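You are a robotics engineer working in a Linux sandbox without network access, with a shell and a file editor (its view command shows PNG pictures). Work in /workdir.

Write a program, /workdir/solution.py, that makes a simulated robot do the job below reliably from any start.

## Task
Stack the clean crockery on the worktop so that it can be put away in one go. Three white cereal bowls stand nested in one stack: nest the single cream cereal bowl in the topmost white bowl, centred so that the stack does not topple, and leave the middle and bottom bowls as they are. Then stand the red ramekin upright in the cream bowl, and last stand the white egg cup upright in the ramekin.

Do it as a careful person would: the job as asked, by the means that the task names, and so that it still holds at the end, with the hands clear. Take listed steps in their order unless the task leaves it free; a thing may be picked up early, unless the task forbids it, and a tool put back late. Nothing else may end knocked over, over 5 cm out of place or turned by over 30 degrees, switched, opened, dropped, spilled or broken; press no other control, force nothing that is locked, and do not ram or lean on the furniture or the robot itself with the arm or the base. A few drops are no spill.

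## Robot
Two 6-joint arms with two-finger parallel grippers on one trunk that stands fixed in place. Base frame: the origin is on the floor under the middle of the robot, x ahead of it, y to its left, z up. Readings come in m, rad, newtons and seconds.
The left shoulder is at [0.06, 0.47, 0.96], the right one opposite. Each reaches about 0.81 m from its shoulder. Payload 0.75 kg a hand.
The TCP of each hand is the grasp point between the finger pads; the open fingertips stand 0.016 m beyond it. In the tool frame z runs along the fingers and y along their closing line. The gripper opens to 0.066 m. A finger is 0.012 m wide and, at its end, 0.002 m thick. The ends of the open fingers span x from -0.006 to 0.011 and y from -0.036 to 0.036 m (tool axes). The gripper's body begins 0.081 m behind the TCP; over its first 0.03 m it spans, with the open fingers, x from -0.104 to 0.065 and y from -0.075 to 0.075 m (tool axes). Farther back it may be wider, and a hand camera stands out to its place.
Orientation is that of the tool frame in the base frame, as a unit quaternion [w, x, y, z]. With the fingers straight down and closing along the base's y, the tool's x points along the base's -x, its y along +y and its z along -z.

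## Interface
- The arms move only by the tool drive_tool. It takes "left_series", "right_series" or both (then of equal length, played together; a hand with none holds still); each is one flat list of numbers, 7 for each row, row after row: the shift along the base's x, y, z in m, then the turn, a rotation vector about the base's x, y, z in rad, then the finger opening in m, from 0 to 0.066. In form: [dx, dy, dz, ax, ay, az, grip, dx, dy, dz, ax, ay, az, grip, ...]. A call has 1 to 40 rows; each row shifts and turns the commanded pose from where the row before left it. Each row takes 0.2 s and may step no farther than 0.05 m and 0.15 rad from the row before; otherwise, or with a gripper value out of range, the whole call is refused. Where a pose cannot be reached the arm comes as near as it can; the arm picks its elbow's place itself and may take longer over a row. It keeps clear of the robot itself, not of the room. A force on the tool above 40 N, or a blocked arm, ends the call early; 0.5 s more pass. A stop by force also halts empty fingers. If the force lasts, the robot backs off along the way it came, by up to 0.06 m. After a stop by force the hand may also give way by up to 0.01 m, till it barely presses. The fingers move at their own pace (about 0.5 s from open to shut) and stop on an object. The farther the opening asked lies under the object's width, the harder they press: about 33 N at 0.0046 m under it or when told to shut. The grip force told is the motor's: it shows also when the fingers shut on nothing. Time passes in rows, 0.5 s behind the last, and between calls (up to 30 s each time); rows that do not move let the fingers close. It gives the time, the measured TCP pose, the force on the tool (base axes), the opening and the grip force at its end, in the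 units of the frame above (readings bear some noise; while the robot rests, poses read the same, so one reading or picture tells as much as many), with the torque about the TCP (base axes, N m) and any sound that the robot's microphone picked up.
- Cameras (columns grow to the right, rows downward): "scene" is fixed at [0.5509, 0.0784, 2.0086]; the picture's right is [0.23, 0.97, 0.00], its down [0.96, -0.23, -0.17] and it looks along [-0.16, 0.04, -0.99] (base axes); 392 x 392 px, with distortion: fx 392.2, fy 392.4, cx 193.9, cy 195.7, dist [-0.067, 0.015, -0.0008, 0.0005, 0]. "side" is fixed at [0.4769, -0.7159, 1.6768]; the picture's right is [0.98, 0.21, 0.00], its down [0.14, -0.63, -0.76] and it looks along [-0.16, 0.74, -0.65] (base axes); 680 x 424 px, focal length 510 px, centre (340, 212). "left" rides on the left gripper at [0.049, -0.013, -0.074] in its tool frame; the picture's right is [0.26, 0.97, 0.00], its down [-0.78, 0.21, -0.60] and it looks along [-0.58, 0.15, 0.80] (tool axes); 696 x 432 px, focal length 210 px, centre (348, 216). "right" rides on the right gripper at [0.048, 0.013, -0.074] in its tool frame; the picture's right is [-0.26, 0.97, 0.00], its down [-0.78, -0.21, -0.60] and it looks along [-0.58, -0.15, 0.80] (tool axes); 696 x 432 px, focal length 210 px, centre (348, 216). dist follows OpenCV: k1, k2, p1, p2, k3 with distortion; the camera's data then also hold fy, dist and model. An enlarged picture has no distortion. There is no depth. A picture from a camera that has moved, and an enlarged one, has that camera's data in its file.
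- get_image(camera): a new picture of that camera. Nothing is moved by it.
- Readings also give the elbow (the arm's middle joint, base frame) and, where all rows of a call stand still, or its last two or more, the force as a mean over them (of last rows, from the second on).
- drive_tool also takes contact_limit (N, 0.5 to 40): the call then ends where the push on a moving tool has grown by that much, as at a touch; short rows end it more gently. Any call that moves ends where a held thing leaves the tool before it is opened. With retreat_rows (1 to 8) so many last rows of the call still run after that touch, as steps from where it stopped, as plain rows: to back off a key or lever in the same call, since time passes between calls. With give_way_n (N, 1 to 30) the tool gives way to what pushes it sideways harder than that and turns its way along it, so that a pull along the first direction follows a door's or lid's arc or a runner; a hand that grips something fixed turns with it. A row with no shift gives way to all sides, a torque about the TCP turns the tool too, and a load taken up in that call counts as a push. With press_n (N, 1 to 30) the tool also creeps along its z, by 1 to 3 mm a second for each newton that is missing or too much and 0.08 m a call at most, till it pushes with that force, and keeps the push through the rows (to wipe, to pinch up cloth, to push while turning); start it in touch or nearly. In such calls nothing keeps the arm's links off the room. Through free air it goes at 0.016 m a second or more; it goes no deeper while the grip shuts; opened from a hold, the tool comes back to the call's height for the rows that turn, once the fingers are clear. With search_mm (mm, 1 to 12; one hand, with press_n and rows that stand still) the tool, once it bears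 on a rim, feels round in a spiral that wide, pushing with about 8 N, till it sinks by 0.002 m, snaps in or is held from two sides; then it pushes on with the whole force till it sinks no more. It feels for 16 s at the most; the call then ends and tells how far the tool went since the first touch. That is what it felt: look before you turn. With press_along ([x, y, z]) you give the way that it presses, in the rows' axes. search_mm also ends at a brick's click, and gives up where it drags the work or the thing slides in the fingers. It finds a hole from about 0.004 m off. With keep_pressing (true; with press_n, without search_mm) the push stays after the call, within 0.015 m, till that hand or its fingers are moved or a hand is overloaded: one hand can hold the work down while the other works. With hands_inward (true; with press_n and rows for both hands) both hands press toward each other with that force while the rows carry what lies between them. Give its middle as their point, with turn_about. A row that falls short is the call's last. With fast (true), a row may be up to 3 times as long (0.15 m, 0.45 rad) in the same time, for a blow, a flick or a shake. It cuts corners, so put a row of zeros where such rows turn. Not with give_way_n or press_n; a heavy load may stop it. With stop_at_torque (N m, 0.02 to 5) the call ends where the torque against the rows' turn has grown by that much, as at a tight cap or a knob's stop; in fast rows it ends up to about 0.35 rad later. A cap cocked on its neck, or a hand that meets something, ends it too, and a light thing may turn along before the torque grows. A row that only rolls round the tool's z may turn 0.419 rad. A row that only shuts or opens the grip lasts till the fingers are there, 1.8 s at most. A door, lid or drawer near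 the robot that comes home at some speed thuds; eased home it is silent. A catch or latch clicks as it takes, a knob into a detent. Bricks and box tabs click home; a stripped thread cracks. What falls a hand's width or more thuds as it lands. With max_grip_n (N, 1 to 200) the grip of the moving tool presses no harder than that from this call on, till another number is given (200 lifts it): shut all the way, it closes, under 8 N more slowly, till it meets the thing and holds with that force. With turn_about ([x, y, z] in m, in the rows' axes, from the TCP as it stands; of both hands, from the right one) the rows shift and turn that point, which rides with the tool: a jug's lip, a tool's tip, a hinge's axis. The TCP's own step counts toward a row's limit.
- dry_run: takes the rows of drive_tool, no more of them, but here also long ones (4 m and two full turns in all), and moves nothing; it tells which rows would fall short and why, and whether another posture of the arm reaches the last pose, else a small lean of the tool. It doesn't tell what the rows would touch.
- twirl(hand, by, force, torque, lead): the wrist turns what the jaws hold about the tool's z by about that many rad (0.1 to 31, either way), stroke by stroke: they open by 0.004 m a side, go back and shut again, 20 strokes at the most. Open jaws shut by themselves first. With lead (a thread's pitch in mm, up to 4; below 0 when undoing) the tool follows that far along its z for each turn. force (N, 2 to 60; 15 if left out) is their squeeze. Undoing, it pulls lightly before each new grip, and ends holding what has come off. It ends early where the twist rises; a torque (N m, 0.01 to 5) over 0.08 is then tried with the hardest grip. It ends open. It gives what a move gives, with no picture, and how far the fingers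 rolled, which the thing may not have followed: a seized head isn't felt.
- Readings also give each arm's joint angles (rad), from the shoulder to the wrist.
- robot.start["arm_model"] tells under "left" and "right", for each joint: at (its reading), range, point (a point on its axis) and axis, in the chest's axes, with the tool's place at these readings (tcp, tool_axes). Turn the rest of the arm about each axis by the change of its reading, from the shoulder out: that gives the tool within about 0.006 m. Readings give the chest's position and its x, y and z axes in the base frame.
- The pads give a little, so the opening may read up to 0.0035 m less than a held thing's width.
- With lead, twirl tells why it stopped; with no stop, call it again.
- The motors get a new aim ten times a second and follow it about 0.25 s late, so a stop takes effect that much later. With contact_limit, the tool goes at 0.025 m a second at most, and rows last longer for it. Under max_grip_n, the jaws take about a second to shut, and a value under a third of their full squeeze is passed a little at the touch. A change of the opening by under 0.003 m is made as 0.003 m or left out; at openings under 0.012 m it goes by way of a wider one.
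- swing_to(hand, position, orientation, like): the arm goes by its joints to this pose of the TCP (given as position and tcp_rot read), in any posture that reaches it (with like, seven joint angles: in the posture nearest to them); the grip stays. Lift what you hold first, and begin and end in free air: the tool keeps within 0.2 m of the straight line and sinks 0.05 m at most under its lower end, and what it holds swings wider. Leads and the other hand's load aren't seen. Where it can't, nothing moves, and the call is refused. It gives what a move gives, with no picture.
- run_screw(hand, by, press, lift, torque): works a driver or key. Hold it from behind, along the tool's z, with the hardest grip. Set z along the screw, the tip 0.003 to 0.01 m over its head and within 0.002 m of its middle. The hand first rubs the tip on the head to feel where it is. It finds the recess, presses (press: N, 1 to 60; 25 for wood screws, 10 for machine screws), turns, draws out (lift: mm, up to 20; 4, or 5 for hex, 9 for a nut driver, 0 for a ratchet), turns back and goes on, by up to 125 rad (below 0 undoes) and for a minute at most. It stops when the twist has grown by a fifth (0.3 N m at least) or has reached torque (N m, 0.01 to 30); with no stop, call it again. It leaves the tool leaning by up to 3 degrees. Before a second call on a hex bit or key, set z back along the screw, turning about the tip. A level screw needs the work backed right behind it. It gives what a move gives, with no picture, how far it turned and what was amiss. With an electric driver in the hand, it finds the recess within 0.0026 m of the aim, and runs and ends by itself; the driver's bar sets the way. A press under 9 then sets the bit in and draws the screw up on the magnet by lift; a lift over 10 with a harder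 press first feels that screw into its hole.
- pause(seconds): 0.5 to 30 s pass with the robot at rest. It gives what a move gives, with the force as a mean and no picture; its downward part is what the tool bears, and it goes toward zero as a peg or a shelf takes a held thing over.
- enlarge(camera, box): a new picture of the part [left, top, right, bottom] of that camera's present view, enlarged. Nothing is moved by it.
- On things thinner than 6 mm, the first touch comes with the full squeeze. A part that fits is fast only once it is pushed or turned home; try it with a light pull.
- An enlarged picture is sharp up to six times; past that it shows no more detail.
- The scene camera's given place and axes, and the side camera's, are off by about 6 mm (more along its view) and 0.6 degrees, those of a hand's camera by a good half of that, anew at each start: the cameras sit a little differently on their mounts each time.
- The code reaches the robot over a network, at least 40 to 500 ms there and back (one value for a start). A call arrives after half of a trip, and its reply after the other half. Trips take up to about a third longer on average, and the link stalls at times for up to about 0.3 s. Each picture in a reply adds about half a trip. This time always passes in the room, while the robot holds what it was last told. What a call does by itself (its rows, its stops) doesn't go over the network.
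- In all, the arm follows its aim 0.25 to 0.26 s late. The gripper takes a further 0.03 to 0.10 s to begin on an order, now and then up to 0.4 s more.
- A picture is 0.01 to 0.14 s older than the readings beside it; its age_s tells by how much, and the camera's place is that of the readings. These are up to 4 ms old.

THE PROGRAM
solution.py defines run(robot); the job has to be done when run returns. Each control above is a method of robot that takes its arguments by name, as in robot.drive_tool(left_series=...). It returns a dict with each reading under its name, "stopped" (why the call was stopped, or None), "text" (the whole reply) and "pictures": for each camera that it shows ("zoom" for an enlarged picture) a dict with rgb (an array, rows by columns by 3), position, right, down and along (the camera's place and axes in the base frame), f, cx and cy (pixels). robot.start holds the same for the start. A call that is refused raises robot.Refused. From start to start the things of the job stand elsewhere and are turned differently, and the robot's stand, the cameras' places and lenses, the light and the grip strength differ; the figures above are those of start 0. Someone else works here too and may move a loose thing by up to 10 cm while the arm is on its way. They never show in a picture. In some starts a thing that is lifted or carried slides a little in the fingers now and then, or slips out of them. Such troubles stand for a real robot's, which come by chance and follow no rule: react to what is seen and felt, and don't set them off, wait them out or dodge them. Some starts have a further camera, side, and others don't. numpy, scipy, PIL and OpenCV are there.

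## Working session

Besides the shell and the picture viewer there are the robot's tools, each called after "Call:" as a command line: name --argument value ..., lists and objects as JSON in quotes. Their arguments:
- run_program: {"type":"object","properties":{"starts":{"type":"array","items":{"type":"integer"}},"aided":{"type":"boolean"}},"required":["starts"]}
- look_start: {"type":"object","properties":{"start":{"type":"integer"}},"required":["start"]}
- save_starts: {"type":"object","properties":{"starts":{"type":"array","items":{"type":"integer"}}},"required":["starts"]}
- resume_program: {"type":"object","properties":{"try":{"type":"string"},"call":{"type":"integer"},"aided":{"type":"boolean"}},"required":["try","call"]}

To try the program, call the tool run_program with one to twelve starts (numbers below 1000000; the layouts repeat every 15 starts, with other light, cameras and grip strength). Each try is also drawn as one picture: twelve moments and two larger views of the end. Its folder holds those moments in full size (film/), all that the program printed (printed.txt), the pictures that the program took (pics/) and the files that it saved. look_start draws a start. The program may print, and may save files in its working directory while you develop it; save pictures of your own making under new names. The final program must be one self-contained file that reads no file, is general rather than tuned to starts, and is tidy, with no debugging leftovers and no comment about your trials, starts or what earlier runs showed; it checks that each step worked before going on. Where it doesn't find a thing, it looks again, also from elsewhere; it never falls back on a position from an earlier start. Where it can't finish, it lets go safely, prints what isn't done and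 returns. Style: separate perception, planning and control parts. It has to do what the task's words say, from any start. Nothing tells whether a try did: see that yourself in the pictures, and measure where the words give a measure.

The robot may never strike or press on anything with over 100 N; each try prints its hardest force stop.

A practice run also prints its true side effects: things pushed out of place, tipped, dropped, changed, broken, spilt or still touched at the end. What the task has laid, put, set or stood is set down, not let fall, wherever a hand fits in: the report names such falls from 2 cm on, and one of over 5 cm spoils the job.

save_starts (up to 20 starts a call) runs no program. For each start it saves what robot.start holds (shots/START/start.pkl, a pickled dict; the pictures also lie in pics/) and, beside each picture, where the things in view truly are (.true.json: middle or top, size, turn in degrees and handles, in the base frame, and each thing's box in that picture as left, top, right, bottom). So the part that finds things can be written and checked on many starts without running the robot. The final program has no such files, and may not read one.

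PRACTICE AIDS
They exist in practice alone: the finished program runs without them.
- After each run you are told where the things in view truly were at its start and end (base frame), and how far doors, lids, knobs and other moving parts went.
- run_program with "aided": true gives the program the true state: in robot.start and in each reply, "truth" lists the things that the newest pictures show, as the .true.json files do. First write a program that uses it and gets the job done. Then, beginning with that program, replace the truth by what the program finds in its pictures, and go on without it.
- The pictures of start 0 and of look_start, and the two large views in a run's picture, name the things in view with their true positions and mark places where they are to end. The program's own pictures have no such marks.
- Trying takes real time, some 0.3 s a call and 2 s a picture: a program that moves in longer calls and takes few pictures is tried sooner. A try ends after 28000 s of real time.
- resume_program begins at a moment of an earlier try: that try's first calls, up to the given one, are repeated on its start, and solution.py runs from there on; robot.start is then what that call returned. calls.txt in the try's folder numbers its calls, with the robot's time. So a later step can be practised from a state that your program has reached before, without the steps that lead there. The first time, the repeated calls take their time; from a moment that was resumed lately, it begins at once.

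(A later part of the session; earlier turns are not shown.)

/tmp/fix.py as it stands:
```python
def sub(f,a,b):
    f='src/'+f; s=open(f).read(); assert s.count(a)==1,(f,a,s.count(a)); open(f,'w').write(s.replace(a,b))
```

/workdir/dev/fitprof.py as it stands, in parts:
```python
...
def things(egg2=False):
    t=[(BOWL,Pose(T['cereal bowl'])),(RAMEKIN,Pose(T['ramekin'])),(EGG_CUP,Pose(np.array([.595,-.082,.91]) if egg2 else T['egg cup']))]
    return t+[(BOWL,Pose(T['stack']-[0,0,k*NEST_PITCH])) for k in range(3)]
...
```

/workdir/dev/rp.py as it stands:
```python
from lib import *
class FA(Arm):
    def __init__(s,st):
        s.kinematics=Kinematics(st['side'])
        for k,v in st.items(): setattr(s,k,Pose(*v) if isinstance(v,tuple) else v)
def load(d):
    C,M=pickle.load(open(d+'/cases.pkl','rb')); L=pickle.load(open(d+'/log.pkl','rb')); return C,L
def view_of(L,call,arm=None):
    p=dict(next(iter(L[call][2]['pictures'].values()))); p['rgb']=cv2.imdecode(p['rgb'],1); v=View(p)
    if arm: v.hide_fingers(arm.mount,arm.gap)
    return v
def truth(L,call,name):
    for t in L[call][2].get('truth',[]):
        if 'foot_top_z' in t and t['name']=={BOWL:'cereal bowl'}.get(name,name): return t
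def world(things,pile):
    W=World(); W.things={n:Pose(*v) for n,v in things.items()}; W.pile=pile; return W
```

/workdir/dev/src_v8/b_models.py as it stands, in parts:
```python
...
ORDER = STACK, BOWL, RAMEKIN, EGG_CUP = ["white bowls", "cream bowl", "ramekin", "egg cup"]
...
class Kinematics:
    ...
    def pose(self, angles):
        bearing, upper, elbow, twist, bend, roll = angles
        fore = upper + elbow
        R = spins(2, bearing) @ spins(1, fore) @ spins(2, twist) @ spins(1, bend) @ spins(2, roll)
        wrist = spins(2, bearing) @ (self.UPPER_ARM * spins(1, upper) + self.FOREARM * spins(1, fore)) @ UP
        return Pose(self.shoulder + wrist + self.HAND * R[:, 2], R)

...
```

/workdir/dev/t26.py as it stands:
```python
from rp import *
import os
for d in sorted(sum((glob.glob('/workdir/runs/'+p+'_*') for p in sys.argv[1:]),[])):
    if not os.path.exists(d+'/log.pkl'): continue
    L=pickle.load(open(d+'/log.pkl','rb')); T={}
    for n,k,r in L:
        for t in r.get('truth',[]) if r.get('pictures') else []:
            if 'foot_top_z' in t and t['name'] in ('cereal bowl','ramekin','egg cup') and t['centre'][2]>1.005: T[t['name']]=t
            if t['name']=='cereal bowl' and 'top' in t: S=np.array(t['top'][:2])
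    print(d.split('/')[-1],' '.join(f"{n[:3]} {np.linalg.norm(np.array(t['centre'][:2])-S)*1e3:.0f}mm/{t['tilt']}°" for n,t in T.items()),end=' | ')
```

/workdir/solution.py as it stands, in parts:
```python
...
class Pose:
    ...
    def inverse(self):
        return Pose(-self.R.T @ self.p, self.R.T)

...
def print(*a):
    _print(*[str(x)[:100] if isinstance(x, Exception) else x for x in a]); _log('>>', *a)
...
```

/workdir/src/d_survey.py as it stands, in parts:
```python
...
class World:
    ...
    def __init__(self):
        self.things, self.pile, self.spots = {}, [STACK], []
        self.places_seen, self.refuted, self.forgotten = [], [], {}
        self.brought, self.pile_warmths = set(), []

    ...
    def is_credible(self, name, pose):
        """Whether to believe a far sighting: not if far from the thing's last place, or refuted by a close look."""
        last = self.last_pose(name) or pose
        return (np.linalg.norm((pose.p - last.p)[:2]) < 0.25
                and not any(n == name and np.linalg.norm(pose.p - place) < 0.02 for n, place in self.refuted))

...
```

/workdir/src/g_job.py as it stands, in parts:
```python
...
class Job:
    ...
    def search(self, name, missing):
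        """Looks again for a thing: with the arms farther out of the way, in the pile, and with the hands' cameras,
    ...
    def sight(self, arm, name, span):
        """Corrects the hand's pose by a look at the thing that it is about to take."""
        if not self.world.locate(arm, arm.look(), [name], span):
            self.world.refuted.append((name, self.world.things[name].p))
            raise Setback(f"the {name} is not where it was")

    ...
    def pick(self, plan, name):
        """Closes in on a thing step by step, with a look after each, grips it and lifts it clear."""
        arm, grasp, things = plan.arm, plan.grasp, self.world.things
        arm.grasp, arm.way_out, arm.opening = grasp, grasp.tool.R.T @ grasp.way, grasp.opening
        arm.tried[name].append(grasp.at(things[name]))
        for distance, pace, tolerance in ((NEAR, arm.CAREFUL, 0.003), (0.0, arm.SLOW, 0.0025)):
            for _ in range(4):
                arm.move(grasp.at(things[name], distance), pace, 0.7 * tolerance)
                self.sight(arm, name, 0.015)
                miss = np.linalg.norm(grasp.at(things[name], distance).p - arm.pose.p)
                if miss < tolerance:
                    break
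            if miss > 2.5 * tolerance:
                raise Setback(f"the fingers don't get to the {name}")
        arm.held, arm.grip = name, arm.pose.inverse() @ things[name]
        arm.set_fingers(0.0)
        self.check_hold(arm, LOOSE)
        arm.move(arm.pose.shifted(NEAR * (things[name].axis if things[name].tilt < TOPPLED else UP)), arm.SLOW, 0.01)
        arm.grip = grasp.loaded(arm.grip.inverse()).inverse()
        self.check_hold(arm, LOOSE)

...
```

Call:
run_program --starts '[149,164,146,147,148,150,151,152,153,154,155,160]' --aided true

```text
start 149: the program ran to its end; ended at 294 s after 131 calls; force stops 0; side effects: none; picture: runs/026_start149/film.png
truly, at the start (base frame, m): cereal bowl middle [0.512, 0.136, 0.944], turned 16.0 degrees; cereal bowl top [0.355, -0.13, 0.967], turned -90.0 degrees; ramekin middle [0.394, -0.265, 0.933], turned -94.0 degrees; bowl top [0.512, 0.136, 0.918], turned 16.0 degrees; egg cup middle [0.573, -0.26, 0.941], turned 152.0 degrees; ramekin top [0.394, -0.265, 0.918], turned -94.0 degrees; right hotplate lid middle [0.567, 0.525, 0.904], turned to -0.0 degrees (shut 0.0, open 88.0); cereal bowl middle [0.355, -0.13, 0.993], turned -90.0 degrees; cereal bowl middle [0.355, -0.13, 0.969], turned -90.0 degrees; cereal bowl middle [0.355, -0.13, 0.944], turned -90.0 degrees
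truly, at the end (base frame, m): cereal bowl middle [0.355, -0.13, 1.018], turned -14.0 degrees; cereal bowl top [0.355, -0.13, 0.967], turned -90.0 degrees; ramekin middle [0.355, -0.13, 1.022], turned 66.0 degrees; bowl top [0.355, -0.13, 0.992], turned -14.0 degrees; egg cup middle [0.355, -0.13, 1.038], turned -179.0 degrees; ramekin top [0.355, -0.13, 1.007], turned 66.0 degrees; right hotplate lid middle [0.567, 0.525, 0.904], turned to -0.0 degrees (shut 0.0, open 88.0); cereal bowl middle [0.355, -0.13, 0.993], turned -90.0 degrees
truly, parts that move: right hotplate lid turns from 0 (shut) to 88 (open) degrees: -0 at the start, -0 to -0 on the way, -0 at the end; salt mill head turns from 0 (shut) to 360 (open) degrees: 0 at the start, 0 to 0 on the way, 0 at the end
t26 PICK cream bowl left cost 4.4 depth 18 skew -30
t92 PICK ramekin right cost 2.2 depth 22 skew -10
Setback: right arm: stopped in row 9 (right hand): the held thing left the tool; the commanded pose is now th
t144 PICK ramekin right cost 3.1 depth 26 skew 0
Setback: right arm: stopped in row 10 (right hand): the held thing left the tool; the commanded pose is now t
t184 PICK ramekin right cost 3.6 depth 22 skew 10
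t216 slid [0.8 0.  5.6] [-0.3  0.7  0.2] depth 15.4
t249 PICK egg cup right cost 1.0 depth 21 skew 20
Done: all is stacked.
end t294 calls 132 pictures 54 cpu 72

start 164: the program ran to its end; ended at 200 s after 94 calls; force stops 0; side effects: none; picture: runs/026_start164/film.png
truly, at the start (base frame, m): cereal bowl middle [0.512, 0.136, 0.944], turned 16.0 degrees; cereal bowl top [0.355, -0.13, 0.967], turned -90.0 degrees; ramekin middle [0.394, -0.265, 0.933], turned -94.0 degrees; bowl top [0.512, 0.136, 0.918], turned 16.0 degrees; egg cup middle [0.573, -0.26, 0.941], turned 152.0 degrees; ramekin top [0.394, -0.265, 0.918], turned -94.0 degrees; right hotplate lid middle [0.567, 0.525, 0.904], turned to -0.0 degrees (shut 0.0, open 88.0); cereal bowl middle [0.355, -0.13, 0.993], turned -90.0 degrees; cereal bowl middle [0.355, -0.13, 0.969], turned -90.0 degrees; cereal bowl middle [0.355, -0.13, 0.944], turned -90.0 degrees
truly, at the end (base frame, m): cereal bowl middle [0.356, -0.131, 1.018], turned -43.0 degrees; cereal bowl top [0.355, -0.13, 0.967], turned -90.0 degrees; ramekin middle [0.356, -0.13, 1.022], turned -44.0 degrees; bowl top [0.356, -0.131, 0.992], turned -43.0 degrees; egg cup middle [0.356, -0.131, 1.038], turned -168.0 degrees; ramekin top [0.356, -0.13, 1.007], turned -44.0 degrees; right hotplate lid middle [0.567, 0.525, 0.904], turned to -0.0 degrees (shut 0.0, open 88.0)
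truly, parts that move: right hotplate lid turns from 0 (shut) to 88 (open) degrees: -0 at the start, -0 to -0 on the way, -0 at the end; right unit top drawer slides from 0 (shut) to 420 (open) mm: 0 at the start, 0 to 0 on the way, 0 at the end; right unit middle drawer slides from 0 (shut) to 420 (open) mm: 0 at the start, 0 to 0 on the way, 0 at the end; salt mill head turns from 0 (shut) to 360 (open) degrees: 0 at the start, 0 to 0 on the way, 0 at the end
Setback: the cream bowl is not where it was
t50 PICK cream bowl left cost 4.1 depth 18 skew -20
t107 PICK ramekin right cost 2.6 depth 22 skew 10
t158 PICK egg cup right cost 0.8 depth 21 skew 20
Done: all is stacked.
end t200 calls 95 pictures 43 cpu 52

start 146: the program ran to its end; ended at 231 s after 102 calls; force stops 0; side effects: none; picture: runs/026_start146/film.png
truly, at the start (base frame, m): cereal bowl middle [0.594, 0.227, 0.944], turned -173.0 degrees; cereal bowl top [0.529, -0.03, 0.967], turned -90.0 degrees; ramekin middle [0.427, -0.175, 0.933], turned -169.0 degrees; bowl top [0.594, 0.227, 0.918], turned -173.0 degrees; egg cup middle [0.559, -0.254, 0.941], turned -90.0 degrees; ramekin top [0.427, -0.175, 0.918], turned -169.0 degrees; right hotplate lid middle [0.617, 0.625, 0.904], turned to -0.0 degrees (shut 0.0, open 88.0)
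truly, at the end (base frame, m): cereal bowl middle [0.529, -0.03, 1.018], turned 96.0 degrees; cereal bowl top [0.529, -0.03, 0.967], turned -90.0 degrees; ramekin middle [0.529, -0.029, 1.022], turned -152.0 degrees; bowl top [0.529, -0.03, 0.992], turned 96.0 degrees; egg cup middle [0.529, -0.029, 1.038], turned -72.0 degrees; ramekin top [0.529, -0.029, 1.007], turned -152.0 degrees; right hotplate lid middle [0.617, 0.625, 0.904], turned to -0.0 degrees (shut 0.0, open 88.0)
truly, parts that move: right hotplate lid turns from 0 (shut) to 88 (open) degrees: -0 at the start, -0 to -0 on the way, -0 at the end; right unit top drawer slides from 0 (shut) to 420 (open) mm: 0 at the start, 0 to 0 on the way, 0 at the end; salt mill head turns from 0 (shut) to 360 (open) degrees: 0 at the start, 0 to 0 on the way, 0 at the end
Setback: the cream bowl is not where it was
t44 PICK cream bowl left cost 5.4 depth 18 skew -30
t122 PICK ramekin right cost 11.3 depth 18 skew 30
t187 PICK egg cup right cost 3.8 depth 18 skew -45
Done: all is stacked.
end t231 calls 103 pictures 44 cpu 64

start 147: the program ran to its end; ended at 233 s after 105 calls; force stops 0; side effects: none; picture: runs/026_start147/film.png
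truly, at the start (base frame, m): cereal bowl middle [0.41, 0.232, 0.944], turned 54.0 degrees; cereal bowl top [0.39, -0.015, 0.967], turned -90.0 degrees; ramekin middle [0.326, -0.232, 0.933], turned 171.0 degrees; bowl top [0.41, 0.232, 0.918], turned 54.0 degrees; egg cup middle [0.549, -0.18, 0.941], turned 103.0 degrees; ramekin top [0.326, -0.232, 0.918], turned 171.0 degrees; right hotplate lid middle [0.567, 0.725, 0.904], turned to -0.0 degrees (shut 0.0, open 88.0)
truly, at the end (base frame, m): cereal bowl middle [0.388, -0.014, 1.018], turned -17.0 degrees; cereal bowl top [0.39, -0.015, 0.967], turned -90.0 degrees; ramekin middle [0.388, -0.014, 1.022], turned -177.0 degrees; bowl top [0.388, -0.014, 0.992], turned -17.0 degrees; egg cup middle [0.388, -0.01, 1.038], turned 123.0 degrees; ramekin top [0.387, -0.014, 1.007], turned -177.0 degrees; right hotplate lid middle [0.567, 0.725, 0.904], turned to -0.0 degrees (shut 0.0, open 88.0)
truly, parts that move: right hotplate lid turns from 0 (shut) to 88 (open) degrees: -0 at the start, -0 to -0 on the way, -0 at the end; right unit top drawer slides from 0 (shut) to 420 (open) mm: 0 at the start, 0 to 0 on the way, 0 at the end; salt mill head turns from 0 (shut) to 360 (open) degrees: 0 at the start, 0 to 0 on the way, 0 at the end
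t19 PICK cream bowl left cost 1.8 depth 18 skew -10
t90 PICK ramekin right cost 4.3 depth 22 skew 10
Setback: the ramekin is not where it was
t121 PICK ramekin right cost 4.9 depth 18 skew 20
t182 PICK egg cup right cost 1.7 depth 20 skew -35
Done: all is stacked.
end t233 calls 106 pictures 46 cpu 62

start 148: the program ran to its end; ended at 259 s after 128 calls; force stops 0; side effects: none; picture: runs/026_start148/film.png
truly, at the start (base frame, m): cereal bowl middle [0.517, 0.062, 0.944], turned 131.0 degrees; cereal bowl top [0.39, -0.16, 0.967], turned -90.0 degrees; ramekin middle [0.358, -0.313, 0.933], turned 66.0 degrees; bowl top [0.517, 0.062, 0.918], turned 131.0 degrees; egg cup middle [0.537, -0.321, 0.941], turned 45.0 degrees; ramekin top [0.358, -0.313, 0.918], turned 66.0 degrees; cereal bowl middle [0.39, -0.16, 0.993], turned -90.0 degrees; cereal bowl middle [0.39, -0.16, 0.969], turned -90.0 degrees; cereal bowl middle [0.39, -0.16, 0.944], turned -90.0 degrees; right hotplate lid middle [0.567, 0.575, 0.904], turned to -0.0 degrees (shut 0.0, open 88.0)
truly, at the end (base frame, m): cereal bowl middle [0.39, -0.161, 1.018], turned 132.0 degrees; cereal bowl top [0.39, -0.16, 0.967], turned -90.0 degrees; ramekin middle [0.389, -0.161, 1.022], turned 82.0 degrees; bowl top [0.39, -0.161, 0.992], turned 132.0 degrees; egg cup middle [0.388, -0.161, 1.038], turned 76.0 degrees; ramekin top [0.389, -0.161, 1.007], turned 82.0 degrees; right hotplate lid middle [0.567, 0.575, 0.904], turned to -0.0 degrees (shut 0.0, open 88.0); cereal bowl middle [0.39, -0.16, 0.993], turned -90.0 degrees
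truly, parts that move: right hotplate lid turns from 0 (shut) to 88 (open) degrees: -0 at the start, -0 to -0 on the way, -0 at the end; right unit top drawer slides from 0 (shut) to 420 (open) mm: 0 at the start, 0 to 0 on the way, 0 at the end; salt mill head turns from 0 (shut) to 360 (open) degrees: 0 at the start, 0 to 0 on the way, 0 at the end
t24 PICK cream bowl left cost 0.6 depth 21 skew -10 RELAY
t67 PICK cream bowl right cost 2.3 depth 18 skew -10
t131 PICK ramekin right cost 1.3 depth 22 skew -0
Setback: the ramekin is not where it was
t153 PICK ramekin right cost 1.7 depth 26 skew -0
t209 PICK egg cup right cost 0.8 depth 22 skew 15
Done: all is stacked.
end t258 calls 129 pictures 55 cpu 47

start 150: the program ran to its end; ended at 204 s after 105 calls; force stops 0; side effects: none; picture: runs/026_start150/film.png
truly, at the start (base frame, m): cereal bowl middle [0.433, 0.213, 0.944], turned -107.0 degrees; cereal bowl top [0.39, 0.02, 0.967], turned -90.0 degrees; ramekin middle [0.35, -0.132, 0.933], turned -156.0 degrees; bowl top [0.433, 0.213, 0.918], turned -107.0 degrees; egg cup middle [0.585, -0.216, 0.941], turned 155.0 degrees; ramekin top [0.35, -0.132, 0.918], turned -156.0 degrees; right hotplate lid middle [0.567, 0.575, 0.904], turned to -0.0 degrees (shut 0.0, open 88.0)
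truly, at the end (base frame, m): cereal bowl middle [0.391, 0.021, 1.018], turned -128.0 degrees; cereal bowl top [0.39, 0.02, 0.967], turned -90.0 degrees; ramekin middle [0.39, 0.021, 1.022], turned -156.0 degrees; bowl top [0.391, 0.021, 0.992], turned -128.0 degrees; egg cup middle [0.385, 0.019, 1.038], turned -165.0 degrees; ramekin top [0.39, 0.021, 1.007], turned -156.0 degrees; right hotplate lid middle [0.567, 0.575, 0.904], turned to -0.0 degrees (shut 0.0, open 88.0)
truly, parts that move: right hotplate lid turns from 0 (shut) to 88 (open) degrees: -0 at the start, -0 to -0 on the way, -0 at the end; right unit top drawer slides from 0 (shut) to 420 (open) mm: 0 at the start, 0 to 0 on the way, 0 at the end; right unit middle drawer slides from 0 (shut) to 420 (open) mm: 0 at the start, 0 to 0 on the way, 0 at the end; salt mill head turns from 0 (shut) to 360 (open) degrees: 0 at the start, 0 to 0 on the way, 0 at the end
t19 PICK cream bowl left cost 1.4 depth 18 skew -0
t88 PICK ramekin right cost 6.6 depth 18 skew 20
t154 PICK egg cup right cost 2.1 depth 19 skew -40
Done: all is stacked.
end t204 calls 106 pictures 44 cpu 57

start 151: the program ran to its end; ended at 199 s after 107 calls; force stops 0; side effects: none; picture: runs/026_start151/film.png
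truly, at the start (base frame, m): cereal bowl middle [0.456, 0.029, 0.944], turned -73.0 degrees; cereal bowl top [0.39, -0.164, 0.967], turned -90.0 degrees; ramekin middle [0.335, -0.385, 0.933], turned 156.0 degrees; bowl top [0.456, 0.029, 0.918], turned -73.0 degrees; egg cup middle [0.528, -0.273, 0.941], turned -173.0 degrees; ramekin top [0.335, -0.385, 0.918], turned 156.0 degrees; cereal bowl middle [0.39, -0.164, 0.993], turned -90.0 degrees; cereal bowl middle [0.39, -0.164, 0.969], turned -90.0 degrees; cereal bowl middle [0.39, -0.164, 0.944], turned -90.0 degrees; right hotplate lid middle [0.567, 0.525, 0.904], turned to -0.0 degrees (shut 0.0, open 88.0)
truly, at the end (base frame, m): cereal bowl middle [0.39, -0.165, 1.018], turned -56.0 degrees; cereal bowl top [0.39, -0.164, 0.967], turned -90.0 degrees; ramekin middle [0.39, -0.165, 1.022], turned 174.0 degrees; bowl top [0.39, -0.165, 0.992], turned -56.0 degrees; egg cup middle [0.388, -0.165, 1.038], turned -163.0 degrees; ramekin top [0.39, -0.165, 1.007], turned 174.0 degrees; right hotplate lid middle [0.567, 0.525, 0.904], turned to -0.0 degrees (shut 0.0, open 88.0); cereal bowl middle [0.39, -0.164, 0.993], turned -90.0 degrees; cereal bowl middle [0.39, -0.164, 0.969], turned -90.0 degrees
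truly, parts that move: right hotplate lid turns from 0 (shut) to 88 (open) degrees: -0 at the start, -0 to -0 on the way, -0 at the end; right unit top drawer slides from 0 (shut) to 420 (open) mm: 0 at the start, 0 to 0 on the way, 0 at the end; salt mill head turns from 0 (shut) to 360 (open) degrees: 0 at the start, 0 to 0 on the way, 0 at the end
t21 PICK cream bowl right cost 3.4 depth 18 skew 10
t84 PICK ramekin right cost 1.2 depth 22 skew 0
Setback: the ramekin is not where it was
t102 PICK ramekin right cost 1.8 depth 22 skew -0
t159 PICK egg cup right cost 1.9 depth 19 skew -40
Done: all is stacked.
end t199 calls 108 pictures 46 cpu 41

start 152: the program ran to its end; ended at 192 s after 100 calls; force stops 0; side effects: none; picture: runs/026_start152/film.png
truly, at the start (base frame, m): cereal bowl middle [0.469, 0.066, 0.944], turned -102.0 degrees; cereal bowl top [0.44, -0.19, 0.967], turned -90.0 degrees; ramekin middle [0.478, -0.34, 0.933], turned 101.0 degrees; bowl top [0.469, 0.066, 0.918], turned -102.0 degrees; egg cup middle [0.622, -0.258, 0.941], turned 96.0 degrees; ramekin top [0.478, -0.34, 0.918], turned 101.0 degrees; cereal bowl middle [0.44, -0.19, 0.993], turned -90.0 degrees; cereal bowl middle [0.44, -0.19, 0.969], turned -90.0 degrees; cereal bowl middle [0.44, -0.19, 0.944], turned -90.0 degrees; right hotplate lid middle [0.617, 0.575, 0.904], turned to -0.0 degrees (shut 0.0, open 88.0)
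truly, at the end (base frame, m): cereal bowl middle [0.44, -0.19, 1.018], turned -112.0 degrees; cereal bowl top [0.44, -0.19, 0.967], turned -90.0 degrees; ramekin middle [0.439, -0.19, 1.022], turned 42.0 degrees; bowl top [0.44, -0.19, 0.992], turned -112.0 degrees; egg cup middle [0.441, -0.187, 1.038], turned 105.0 degrees; ramekin top [0.439, -0.19, 1.007], turned 42.0 degrees; cereal bowl middle [0.44, -0.19, 0.993], turned -90.0 degrees; right hotplate lid middle [0.617, 0.575, 0.904], turned to -0.0 degrees (shut 0.0, open 88.0); cereal bowl middle [0.44, -0.19, 0.969], turned -90.0 degrees; cereal bowl middle [0.44, -0.19, 0.944], turned -90.0 degrees
truly, parts that move: right hotplate lid turns from 0 (shut) to 88 (open) degrees: -0 at the start, -0 to -0 on the way, -0 at the end; right unit top drawer slides from 0 (shut) to 420 (open) mm: 0 at the start, 0 to 0 on the way, 0 at the end; salt mill head turns from 0 (shut) to 360 (open) degrees: 0 at the start, 0 to 0 on the way, 0 at the end
t22 PICK cream bowl right cost 4.2 depth 18 skew -30
t87 PICK ramekin right cost 2.4 depth 26 skew 0
t146 PICK egg cup right cost 1.8 depth 19 skew -40
Done: all is stacked.
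end t192 calls 101 pictures 42 cpu 40

start 153: the program ran to its end; ended at 449 s after 201 calls; force stops 1, the hardest at 40 N; side effects: none; picture: runs/026_start153/film.png
truly, at the start (base frame, m): cereal bowl middle [0.62, 0.135, 0.944], turned -157.0 degrees; cereal bowl top [0.551, -0.13, 0.967], turned -90.0 degrees; ramekin middle [0.411, -0.314, 0.933], turned -179.0 degrees; bowl top [0.62, 0.135, 0.918], turned -157.0 degrees; egg cup middle [0.646, -0.313, 0.941], turned -80.0 degrees; ramekin top [0.411, -0.314, 0.918], turned -179.0 degrees; right hotplate lid middle [0.667, 0.525, 0.904], turned to -0.0 degrees (shut 0.0, open 88.0)
truly, at the end (base frame, m): cereal bowl middle [0.55, -0.132, 1.018], turned -178.0 degrees; cereal bowl top [0.551, -0.13, 0.967], turned -90.0 degrees; ramekin middle [0.55, -0.132, 1.022], turned -160.0 degrees; bowl top [0.55, -0.132, 0.992], turned -178.0 degrees; egg cup middle [0.55, -0.128, 1.038], turned -60.0 degrees; ramekin top [0.55, -0.133, 1.007], turned -160.0 degrees
truly, parts that move: right hotplate lid turns from 0 (shut) to 88 (open) degrees: -0 at the start, -0 to -0 on the way, -0 at the end; right unit top drawer slides from 0 (shut) to 420 (open) mm: 0 at the start, 0 to 0 on the way, 0 at the end; salt mill head turns from 0 (shut) to 360 (open) degrees: 0 at the start, 0 to 0 on the way, 0 at the end
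t31 PICK cream bowl left cost 1.2 depth 21 skew -20 RELAY
t91 PICK cream bowl right cost 2.8 depth 18 skew -20
Setback: the cream bowl is not where it was
t130 PICK cream bowl right cost 6.5 depth 18 skew -30
Setback: right arm: stopped in row 6 (right hand): the force on the tool passed its limit at 40 N (the readin
t220 PICK cream bowl right cost 4.4 depth 18 skew -0
t310 PICK ramekin right cost 7.7 depth 18 skew 20
t383 PICK egg cup right cost 2.2 depth 19 skew -40
Done: all is stacked.
end t449 calls 202 pictures 70 cpu 94

start 154: the program ran to its end; ended at 205 s after 90 calls; force stops 0; side effects: none; picture: runs/026_start154/film.png
truly, at the start (base frame, m): cereal bowl middle [0.38, 0.169, 0.944], turned -85.0 degrees; cereal bowl top [0.349, -0.08, 0.967], turned -90.0 degrees; ramekin middle [0.319, -0.333, 0.933], turned 136.0 degrees; bowl top [0.38, 0.169, 0.918], turned -85.0 degrees; egg cup middle [0.517, -0.269, 0.941], turned 171.0 degrees; ramekin top [0.319, -0.333, 0.918], turned 136.0 degrees; right hotplate lid middle [0.567, 0.575, 0.904], turned to -0.0 degrees (shut 0.0, open 88.0); cereal bowl middle [0.349, -0.08, 0.993], turned -90.0 degrees; cereal bowl middle [0.349, -0.08, 0.969], turned -90.0 degrees; cereal bowl middle [0.349, -0.08, 0.944], turned -90.0 degrees
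truly, at the end (base frame, m): cereal bowl middle [0.348, -0.08, 1.018], turned -155.0 degrees; cereal bowl top [0.349, -0.08, 0.967], turned -90.0 degrees; ramekin middle [0.348, -0.08, 1.022], turned -146.0 degrees; bowl top [0.348, -0.08, 0.992], turned -155.0 degrees; egg cup middle [0.345, -0.08, 1.038], turned -147.0 degrees; ramekin top [0.348, -0.08, 1.007], turned -146.0 degrees; right hotplate lid middle [0.567, 0.575, 0.904], turned to -0.0 degrees (shut 0.0, open 88.0)
truly, parts that move: right hotplate lid turns from 0 (shut) to 88 (open) degrees: -0 at the start, -0 to -0 on the way, -0 at the end; right unit top drawer slides from 0 (shut) to 420 (open) mm: 0 at the start, 0 to 0 on the way, 0 at the end; salt mill head turns from 0 (shut) to 360 (open) degrees: 0 at the start, 0 to 0 on the way, 0 at the end
t20 PICK cream bowl left cost 2.3 depth 18 skew -10
t89 PICK ramekin right cost 1.2 depth 22 skew 0
t155 PICK egg cup right cost 1.2 depth 20 skew -35
Done: all is stacked.
end t205 calls 91 pictures 42 cpu 38

start 155: the program ran to its end; ended at 182 s after 104 calls; force stops 0; side effects: none; picture: runs/026_start155/film.png
truly, at the start (base frame, m): cereal bowl middle [0.472, 0.166, 0.944], turned 4.0 degrees; cereal bowl top [0.423, -0.03, 0.967], turned -90.0 degrees; ramekin middle [0.349, -0.268, 0.933], turned 63.0 degrees; bowl top [0.472, 0.166, 0.918], turned 4.0 degrees; egg cup middle [0.606, -0.161, 0.941], turned 97.0 degrees; ramekin top [0.349, -0.268, 0.918], turned 63.0 degrees; right hotplate lid middle [0.567, 0.625, 0.904], turned to -0.0 degrees (shut 0.0, open 88.0)
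truly, at the end (base frame, m): cereal bowl middle [0.423, -0.029, 1.018], turned -46.0 degrees; cereal bowl top [0.423, -0.03, 0.967], turned -90.0 degrees; ramekin middle [0.423, -0.029, 1.022], turned 68.0 degrees; bowl top [0.423, -0.029, 0.992], turned -46.0 degrees; egg cup middle [0.423, -0.026, 1.038], turned 118.0 degrees; ramekin top [0.424, -0.029, 1.007], turned 68.0 degrees; right hotplate lid middle [0.567, 0.625, 0.904], turned to -0.0 degrees (shut 0.0, open 88.0)
truly, parts that move: right hotplate lid turns from 0 (shut) to 88 (open) degrees: -0 at the start, -0 to -0 on the way, -0 at the end; salt mill head turns from 0 (shut) to 360 (open) degrees: 0 at the start, 0 to 0 on the way, 0 at the end
t18 PICK cream bowl left cost 2.4 depth 18 skew -10
t87 PICK ramekin right cost 5.2 depth 18 skew 20
t134 PICK egg cup right cost 2.0 depth 19 skew -40
Done: all is stacked.
end t182 calls 105 pictures 44 cpu 47

start 160: the program ran to its end; ended at 289 s after 123 calls; force stops 0; side effects: none; picture: runs/026_start160/film.png
truly, at the start (base frame, m): cereal bowl middle [0.432, 0.129, 0.944], turned -49.0 degrees; cereal bowl top [0.394, -0.13, 0.967], turned -90.0 degrees; ramekin middle [0.383, -0.344, 0.933], turned 125.0 degrees; bowl top [0.432, 0.129, 0.918], turned -49.0 degrees; egg cup middle [0.557, -0.39, 0.941], turned -103.0 degrees; ramekin top [0.383, -0.344, 0.918], turned 125.0 degrees; cereal bowl middle [0.394, -0.13, 0.993], turned -90.0 degrees; cereal bowl middle [0.394, -0.13, 0.969], turned -90.0 degrees; cereal bowl middle [0.394, -0.13, 0.944], turned -90.0 degrees; right hotplate lid middle [0.617, 0.525, 0.904], turned to -0.0 degrees (shut 0.0, open 88.0)
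truly, at the end (base frame, m): cereal bowl middle [0.395, -0.13, 1.018], turned -130.0 degrees; cereal bowl top [0.394, -0.13, 0.967], turned -90.0 degrees; ramekin middle [0.395, -0.129, 1.022], turned -158.0 degrees; bowl top [0.395, -0.13, 0.992], turned -130.0 degrees; egg cup middle [0.395, -0.129, 1.038], turned -63.0 degrees; ramekin top [0.395, -0.129, 1.007], turned -158.0 degrees; right hotplate lid middle [0.617, 0.525, 0.904], turned to -0.0 degrees (shut 0.0, open 88.0)
truly, parts that move: right hotplate lid turns from 0 (shut) to 88 (open) degrees: -0 at the start, -0 to -0 on the way, -0 at the end; right unit top drawer slides from 0 (shut) to 420 (open) mm: 0 at the start, 0 to 0 on the way, 0 at the end; salt mill head turns from 0 (shut) to 360 (open) degrees: 0 at the start, 0 to 0 on the way, 0 at the end
t30 PICK cream bowl left cost 5.5 depth 18 skew -30
t54 slid [-3.4 -0.2  6.4] [1.6 1.2 0.6] depth 8.9
Setback: the cream bowl has slid down the fingers
t96 PICK cream bowl left cost 6.1 depth 18 skew -30
t182 PICK ramekin right cost 1.3 depth 26 skew 0
t244 PICK egg cup right cost 1.0 depth 21 skew -25
Done: all is stacked.
end t289 calls 124 pictures 53 cpu 80
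```

```bash
cd /workdir; python3 dev/t26.py 026; grep -n -a "40 N" runs/026_start153/dev.txt | cut -c1-40; n=$(grep -n -a "40 N" runs/026_start153/dev.txt | head -1 | cut -d: -f1); sed -n "$((n-14)),$((n+22))p" runs/026_start153/dev.txt | cut -c1-200
```

```text
026_start146 cer 0mm/0° ram 1mm/2° egg 1mm/2° | 026_start147 cer 2mm/0° ram 2mm/1° egg 5mm/1° | 026_start148 cer 1mm/0° ram 1mm/0° egg 2mm/0° | 026_start149 cer 0mm/0° ram 0mm/1° egg 0mm/1° | 026_start150 cer 1mm/0° ram 1mm/0° egg 5mm/0° | 026_start151 cer 1mm/0° ram 1mm/0° egg 2mm/0° | 026_start152 cer 0mm/0° ram 1mm/1° egg 3mm/1° | 026_start153 cer 2mm/0° ram 2mm/2° egg 2mm/2° | 026_start154 cer 1mm/0° ram 1mm/0° egg 4mm/0° | 026_start155 cer 1mm/0° ram 1mm/2° egg 4mm/2° | 026_start160 cer 1mm/0° ram 1mm/1° egg 1mm/1° | 026_start164 cer 1mm/0° ram 1mm/0° egg 1mm/0° | 63:   #59 t148 r rows 7 d [-0.5 -2.8 11.
64:>> Setback: right arm: stopped in row
P15 survey missing [] {'cream': [512.0, 58.0, 0], 'ramek': [401.0, -306.0, 0], 'egg c': [636.0, -304.0, 0]} ['TRUE [522.  51. 944.] tilt 0', 'TRUE [ 411. -314.  933.] tilt 0', 'TRUE [ 646. -313.  941.
   #47 t129 r rows 32 want [ 201.8  514.2 -114.1] miss [ 2.7 -5.5  8.4]  [ 490.7  -31.7 1063.4] gap 34.1 f 0 F [ -7. -11.  -3.]  
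   #48 t130 r rows 4 want [-2.7  5.5 -8.4] miss [-0.9 -0.8 -6. ]  [ 487.1  -27.  1049. ] gap 34.1 f 0 F [6. 6. 7.]  
P16 locate True cream 0.99/128 fits 1 offset [-12.6  10.1  -2.4] change [-0.9  0.2 -2. ] twist [ 0.7 -0.7  1.6] 
>> t130 PICK cream bowl right cost 6.5 depth 18 skew -30
   #50 t133 r rows 6 want [  2.3   1.2 -36.8] miss [0.5 1.9 2. ]  [ 489.5  -24.5 1014. ] gap 34.1 f 0 F [-14. -20.  -6.]  
   #51 t135 r rows 3 want [-0.5 -1.9 -2. ] miss [-0.3  0.4 -0.5]  [ 488.7  -26.  1011.5] gap 34.1 f 0 F [-18. -24.  -8.]  
P17 locate True cream 0.99/150 fits 1 offset [-12.9  11.   -2.2] change [-0.3  0.9  0.2] twist [ 0.5 -0.6  1.6] 
   #53 t138 r rows 10 want [  4.6   9.  -38.2] miss [ 1.2 -0.8  1.2]  [493.9 -18.6 974.3] gap 34.1 f 0 F [4. 4. 8.]  
   #54 t140 r rows 3 want [-1.2  0.8 -1.2] miss [0.1 0.3 0.8]  [492.8 -17.5 973.9] gap 34.1 f 0 F [ -5. -10.  -7.]  
P18 locate True cream 0.96/178 fits 1 offset [-12.6  11.4  -1.5] change [0.3 0.4 0.7] twist [ 0.2 -0.6  1.6] 
   #56 t142 r rows 3 d [0. 0. 0.] [0. 0. 0.] g0 -> [492.7 -16.5 973.5] gap 3.2 f 31 F [17. 24.  6.]  
P19 grip True cream 0.97/122 fits 1 centre [512.5  57.5 943.1] tilt 0.3 slid [0.3 1.9 0.1] [-0.4 -0.1  0.2] depth 16.1 TRUE [522.  50. 944.] tilt 0
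   #58 t146 r rows 10 want [-0.4 -1.9 38. ] miss [ -0.1   1.7 -14.9]  [491.6 -17.3 996.3] gap 3.1 f 31 F [20. 29.  3.]  
   #59 t148 r rows 7 d [-0.5 -2.8 11.1] [ 1.3 -1.  -0.5] g0 -> [491.5 -19.3 998.1] gap 3.1 f 31 F [-2. -2. -2.] stopped in row 6 (right hand): the force on the tool passed its limit at 40 N (the readi
>> Setback: right arm: stopped in row 6 (right hand): the force on the tool passed its limit at 40 N (the readings are from after the stop); the commanded pose is now the measured one
P20 grip True cream 0.98/122 fits 6 centre [509.3  54.1 964.1] tilt 2.9 slid [-0.2  0.4 -0.4] [-2.3  0.3 -1.8] depth 16.2 TRUE [519.  46. 965.] tilt 3
   #61 t154 r rows 7 want [-38.3 -20.9   6.4] miss [ 0.5 -0.4  9.8]  [ 453.3  -41.  1013.9] gap 3.1 f 31 F [15. 23.  0.]  
   #62 t156 r rows 4 want [-0.5  0.4 -9.8] miss [-0.5 -0.7  5.4]  [ 452.3  -41.3 1009.5] gap 3.1 f 31 F [-6. -9. -5.]  
P21 grip True cream 0.98/124 fits 1 centre [459.2  38.1 979.6] tilt 0.9 slid [-0.1  0.   0.2] [-0.2  0.3 -0.1] depth 16.0 TRUE [469.  30. 981.] tilt 1
   #64 t159 r rows 8 want [  1.5   1.1 -22.9] miss [-1.4 -0.9  6.5]  [451.4 -41.6 992.8] gap 3.1 f 31 F [-2. -2.  0.]  
   #65 t160 r rows 3 want [ 1.4  0.9 -6.5] miss [ 0.6  0.6 -0.6]  [453.4 -40.1 985.7] gap 3.1 f 31 F [-12. -17.  -6.]  
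P22 grip True cream 0.98/122 fits 1 centre [460.5  38.6 955.4] tilt 0.1 slid [ 0.1  0.  -0.1] [ 0.  -0.1  0. ] depth 16.1 TRUE [470.  31. 957.] tilt 0
   #67 t163 r rows 7 want [ -0.1   0.3 -15.4] miss [ 0.6 -0.1  2.6]  [453.4 -40.7 972.8] gap 3.1 f 31 F [3. 5. 8.]  
   #68 t165 r rows 3 d [0. 0. 0.] [0. 0. 0.] g14 -> [454.6 -40.7 972.6] gap 14.0 f 0 F [2. 3. 5.]  
   #69 t168 r rows 10 want [ -2.3 -12.2  38. ] miss [ 1.4  3.9 -6.4]  [ 453.7  -49.  1004.2] gap 14.0 f 0 F [ 2.  3. -8.]  
P23 locate True cream 0.98/142 fits 1 offset [-13.   11.8  -0.7] change [-0.4  0.4  0.8] twist [ 0.1 -0.8  1.6] 
   #71 t176 r rows 34 want [-166.6 -490.4  165.3] miss [ 3.6  0.3 10.9]  [ 290.1 -539.8 1180.3] gap 14.0 f 0 F [-0.  1.  2.]  
   #72 t178 r rows 6 want [ -3.6  -0.3 -10.9] miss [-2.   1.3  1. ]  [ 284.5 -538.8 1170.4] gap 14.0 f 0 F [11. -2. 11.]  
P24 survey missing ['cream bowl'] {'ramek': [401.0, -306.0, 0], 'egg c': [636.0, -304.0, 0]} ['TRUE [471.  31. 944.] tilt 0', 'TRUE [ 411. -314.  933.] tilt 0', 'TRUE [ 646. -313.  941.] tilt 0']
   #74 t184 l rows 9 want [-80.4 112.    1.3] miss [-0.3 -1.3  0.4]  [ 207.1  654.4 1169.8] gap 14.2 f 0 F [ -4.  -7. -12.]  
   #75 t187 r rows 9 want [ -77.1 -116.9   -1. ] miss [ 0.5 -0.3 -1.6]  [ 207.9 -656.  1167.8] gap 14.0 f 0 F [-4.  8. -8.]  
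P25 survey missing ['cream bowl'] {} ['TRUE [471.  31. 944.] tilt 0']
P26 survey missing ['cream bowl'] {} ['TRUE [471.  31. 944.] tilt 0']
   #78 t192 l rows 9 want [  79.4 -114.3   -0.4] miss [ 0.1 -0.5  1.8]  [ 286.6  539.6 1171.2] gap 14.2 f 0 F [ -9.  -2. -10.]  
   #79 t196 r rows 19 want [167.2 546.4  -8.1] miss [  7.3 -11.    4.4]  [ 382.4 -120.6 1164.1] gap 66.0 f 0 F [-6. -9. -5.]  
   #80 t198 r rows 6 want [-7.3 11.  -4.4] miss [-1.4  2.5  3.5]  [ 373.7 -107.1 1163.2] gap 66.0 f 0 F [1. 1. 7.]  
```

```bash
cd /workdir; python3 - <<'E'
exec(open('/tmp/fix.py').read())
sub('d_survey.py','''        self.places_seen, self.refuted, self.forgotten = [], [], {}
''','''        self.places_seen, self.refuted, self.forgotten = [], {name: [] for name in ORDER}, {}
''')
sub('d_survey.py','''                and not any(n == name and np.linalg.norm(pose.p - place) < 0.02 for n, place in self.refuted))''','''                and all(np.linalg.norm(pose.p - place) > 0.02 for place in self.refuted[name]))''')
sub('g_job.py','self.world.refuted.append((name, self.world.things[name].p))','self.world.refuted[name].append(self.world.things[name].p)')
sub('g_job.py','''        arm.held, arm.grip = name, arm.pose.inverse() @ things[name]
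''','''        self.world.refuted[name].clear()
        arm.held, arm.grip = name, arm.pose.inverse() @ things[name]
''')
E
./mk.sh final; awk 'length>120{print FILENAME": "FNR}' solution.py; python3 -m pyflakes solution.py 2>&1 | head; python3 - <<'E'
import ast,re,collections
s=open('/workdir/solution.py').read(); t=ast.parse(s)
names=collections.Counter(re.findall(r'[A-Za-z_]\w*',s))
d=set()
for n in ast.walk(t):
    if isinstance(n,(ast.FunctionDef,ast.ClassDef)): d.add(n.name)
    if isinstance(n,ast.Name) and isinstance(n.ctx,ast.Store): d.add(n.id)
    if isinstance(n,ast.Attribute) and isinstance(n.ctx,ast.Store): d.add(n.attr)
print([x for x in d if names[x]<2]); print(len(s.split('\n')))
print([l for l in s.split('\n') if re.search(r'truth|open\(|pickle|trial|start \d|debug|print\(',l)])
E
cat src/b_models.py | head -120; grep -n "#" solution.py
```

```text
python3.13: No module named pyflakes
['run', '__matmul__']
1831
['        print("Not done: " + "; ".join(undone) + "." if undone else "Done: all is stacked.")', '            print("Setback:", setback)']
# ---------------------------------------------------------------- models

class Shape:
    """A body of revolution. Its section (radius, height in mm) runs from the middle of the foot
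    up the outside, over the rim and down the inside. The origin is the middle of the foot.
    red gives the two places in the section between which it is red: from the white underside to the white inside."""
    CELL = 0.0005
    MARGIN = 0.02

    def __init__(self, section, red=()):
        corners = np.array(section, float) / 1000
        along = np.r_[0, np.cumsum(np.linalg.norm(np.diff(corners, axis=0), axis=1))]
        steps = np.arange(0, along[-1], 0.0003)
        self.line = ndimage.gaussian_filter1d(PchipInterpolator(along, corners)(steps), 1.5, axis=0, mode="nearest")
        tangent = unit(np.gradient(self.line, axis=0))
        self.normal = np.c_[tangent[:, 1], -tangent[:, 0]]
        self.radius, self.height = self.line.max(0)
        self.red = [(r / 1000, z / 1000) for r, z in red]
        size = np.ceil((self.line.max(0) + [self.MARGIN, 2 * self.MARGIN]) / self.CELL).astype(int)
        solid = np.zeros((size[1], size[0]), np.uint8)
        outline = np.r_[[[0, self.line[0, 1]]], self.line, [[0, self.line[-1, 1]]]] + [0, self.MARGIN]
        cv2.fillPoly(solid, [np.round(outline / self.CELL * 16).astype(np.int32)], 1, shift=4)
        inside, outside = ndimage.distance_transform_edt(solid), ndimage.distance_transform_edt(1 - solid)
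        self.field = np.where(solid > 0, 1 - inside, outside) * self.CELL

    def distance(self, points):
        """Signed distance from the surface, for points in the shape's frame."""
        r = np.hypot(points[..., 0], points[..., 1]) / self.CELL
        z = (points[..., 2] + self.MARGIN) / self.CELL
        ri, zi = np.minimum(r, self.field.shape[1] - 1), np.clip(z, 0, self.field.shape[0] - 1)
        return self.field[(zi + 0.5).astype(int), (ri + 0.5).astype(int)] + np.hypot(r - ri, z - zi) * self.CELL

    def contour(self, eye, spacing):
        """Points where lines of sight from the eye graze the surface, and the normals there."""
        reach, bearing = max(np.hypot(eye[0], eye[1]), 1e-6), np.arctan2(eye[1], eye[0])
        (r, z), (nr, nz) = self.line.T, self.normal.T
        level = nr * r + nz * (z - eye[2])
        angles = np.arange(0.25, np.pi * self.radius / spacing * 2) * spacing / self.radius / 2
        facing = level[:, None] - (nr * reach)[:, None] * np.cos(angles)
        row, column = np.nonzero(facing[:-1] * facing[1:] < 0)
        share = facing[row, column] / (facing[row, column] - facing[row + 1, column])
        steep = np.nonzero(np.abs(level) < np.abs(nr) * reach)[0]
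        index = np.r_[row + share, steep]
        angle = np.r_[angles[column], np.arccos(level[steep] / (nr[steep] * reach))]
        index, angle = np.r_[index, index], bearing + np.r_[angle, -angle]
        r, z, nr, nz = (np.interp(index, np.arange(len(v)), v) for v in (r, z, nr, nz))
        points = np.c_[r * np.cos(angle), r * np.sin(angle), z]
        normals = np.c_[nr * np.cos(angle), nr * np.sin(angle), nz]
        cells = np.round(np.c_[points / spacing, normals * 0.9]).astype(int)
        keep = np.unique(cells, axis=0, return_index=True)[1]
        return points[keep], normals[keep]

    def skin(self, spacing=0.012):
        """Points all over the surface."""
        rows = self.line[:: int(spacing / 0.0003 / 2)]
        return np.concatenate([circle(r, z, max(3, int(2 * np.pi * r / spacing))) for r, z in rows])


def circle(radius, height, count):
    angle = np.arange(count) * 2 * np.pi / count
    return np.c_[radius * np.cos(angle), radius * np.sin(angle), np.full(count, height)]


def nested(section, count, pitch):
    """The section of so many bowls in a stack, as one body."""
    rim = int(np.argmax([z for _, z in section]))
    outside, inside = section[:rim], section[rim:]
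    seam = section[rim][1] - 13
    whole = []
    for level in range(count):
        part = [c for c in outside if level == 0 or c[1] >= seam - pitch]
        part += [c for c in inside if level == count - 1 or c[1] >= seam]
        whole += [(r, z + level * pitch) for r, z in part]
    return whole


NEST_PITCH = 0.0245
BOWL_SECTION = [(0, 0), (30, 0), (32, 1), (33.5, 5), (42.8, 11), (50.8, 17.6), (58.2, 25.6), (64.7, 35.2), (69.4, 45),
                (72.5, 55), (74.5, 65), (74, 67.4), (72.9, 68), (71.9, 67.2), (71.6, 64.8), (69.4, 55.8), (66.2, 46.4),
                (61.8, 37), (55.8, 27.7), (48.8, 20), (41.5, 14.2), (32, 9.3), (29, 8), (0, 8)]
RAMEKIN_SECTION = [(0, 0), (39.3, 0), (42.4, 1.5), (42.9, 8), (43.2, 22), (43.5, 36), (44.3, 39), (44.7, 43),
                   (43.6, 45.3), (42, 46), (40.4, 45.3), (39.6, 43), (39.3, 36), (38, 10), (36, 7.5), (0, 7.5)]
EGG_CUP_SECTION = [(0, 0), (20, 0), (21.1, 1.5), (20.2, 3.5), (14.3, 8.3), (10.5, 14.4), (10.2, 18.8), (12.3, 24.8),
                   (17.7, 30.3), (21.9, 36), (23.4, 45), (24.6, 59), (24.3, 61.5), (22.9, 62), (21.7, 61.2), (21.3, 59),
                   (20.5, 45), (18.1, 37), (12, 31), (0, 28)]
ORDER = STACK, BOWL, RAMEKIN, EGG_CUP = ["white bowls", "cream bowl", "ramekin", "egg cup"]
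SHAPES = {
    STACK: Shape(nested(BOWL_SECTION, 3, NEST_PITCH * 1000)),
    BOWL: Shape(BOWL_SECTION),
    RAMEKIN: Shape(RAMEKIN_SECTION, red=[(39.3, 0), (42.2, 46)]),
    EGG_CUP: Shape(EGG_CUP_SECTION),
}

# One finger in mm: tool x, outward from the gap, tool z. Its edges, and the convex pieces that it is made of.
FINGER_BACK = [(8.9, -0.1, 15.5), (18.7, 6.0, -37.2), (20.7, 5.8, -40.6), (26.5, 6.7, -46.4), (27.9, 7.2, -50.2),
               (27.3, 7.9, -53.2)]
FINGER_EDGES = [
    [(-24.6, 6.3, -51.3), (-0.8, -0.3, 14.9)] + FINGER_BACK,
    [(8.7, 2.3, 15.5), (19.4, 24.1, -36.7)],
    [(17.5, 7.0, -51.0), (10.7, 6.2, -43.8), (2.7, 1.7, -2.1), (-16.8, 7.0, -56.4), (18.1, 6.0, -56.6)],
]
FINGER_BLADE = [(-0.8, 0, 15.5), (8.9, 0, 15.5), (-0.8, 2.3, 15.5), (8.9, 2.3, 15.5),
                (-19.5, 5, -37), (19, 6, -37), (-19.5, 24, -37), (19.4, 24, -37)]
FINGER_ROOT = [(x, y, z) for y in (6, 26.5)
               for x, z in ((19, -37), (26.5, -45.5), (28.5, -51), (26, -57), (-25, -54), (-19.5, -37))]
FINGER_BASE = list(itertools.product((-19, 19.5), (7, 26.5), (-55, -81)))


def on_fingers(points_mm, gap):
    """Points of one finger, placed on both fingers, in the tool's frame."""
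    points = np.array(points_mm, float) / 1000 + [0, gap / 2, 0]
    return [points, points * [1, -1, 1]]


def box_skin(low, high, spacing):
    """Points on the faces of a box given in mm."""
    axes = [np.linspace(a, b, int(abs(b - a) / spacing) + 2) for a, b in zip(low, high)]
    grid = np.stack(np.meshgrid(*axes), -1).reshape(-1, 3)
    return grid[np.any((grid == low) | (grid == high), axis=1)]

94:# ---------------------------------------------------------------- models
187:# One finger in mm: tool x, outward from the gap, tool z. Its edges, and the convex pieces that it is made of.
301:# ---------------------------------------------------------------- perception: fitting outlines
685:# ---------------------------------------------------------------- perception: finding things
864:# ---------------------------------------------------------------- perception: what is known
867:LEEWAY = {BOWL: (0.006, 0.006, np.radians(5)),  # aside, in height, in tilt
1007:# ---------------------------------------------------------------- planning
1376:# ---------------------------------------------------------------- control: one arm
1564:# ---------------------------------------------------------------- control: the job
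1640:    # ------------------------------------------------------------ looking
1696:    # ------------------------------------------------------------ taking
1750:    # ------------------------------------------------------------ carrying and setting down
```

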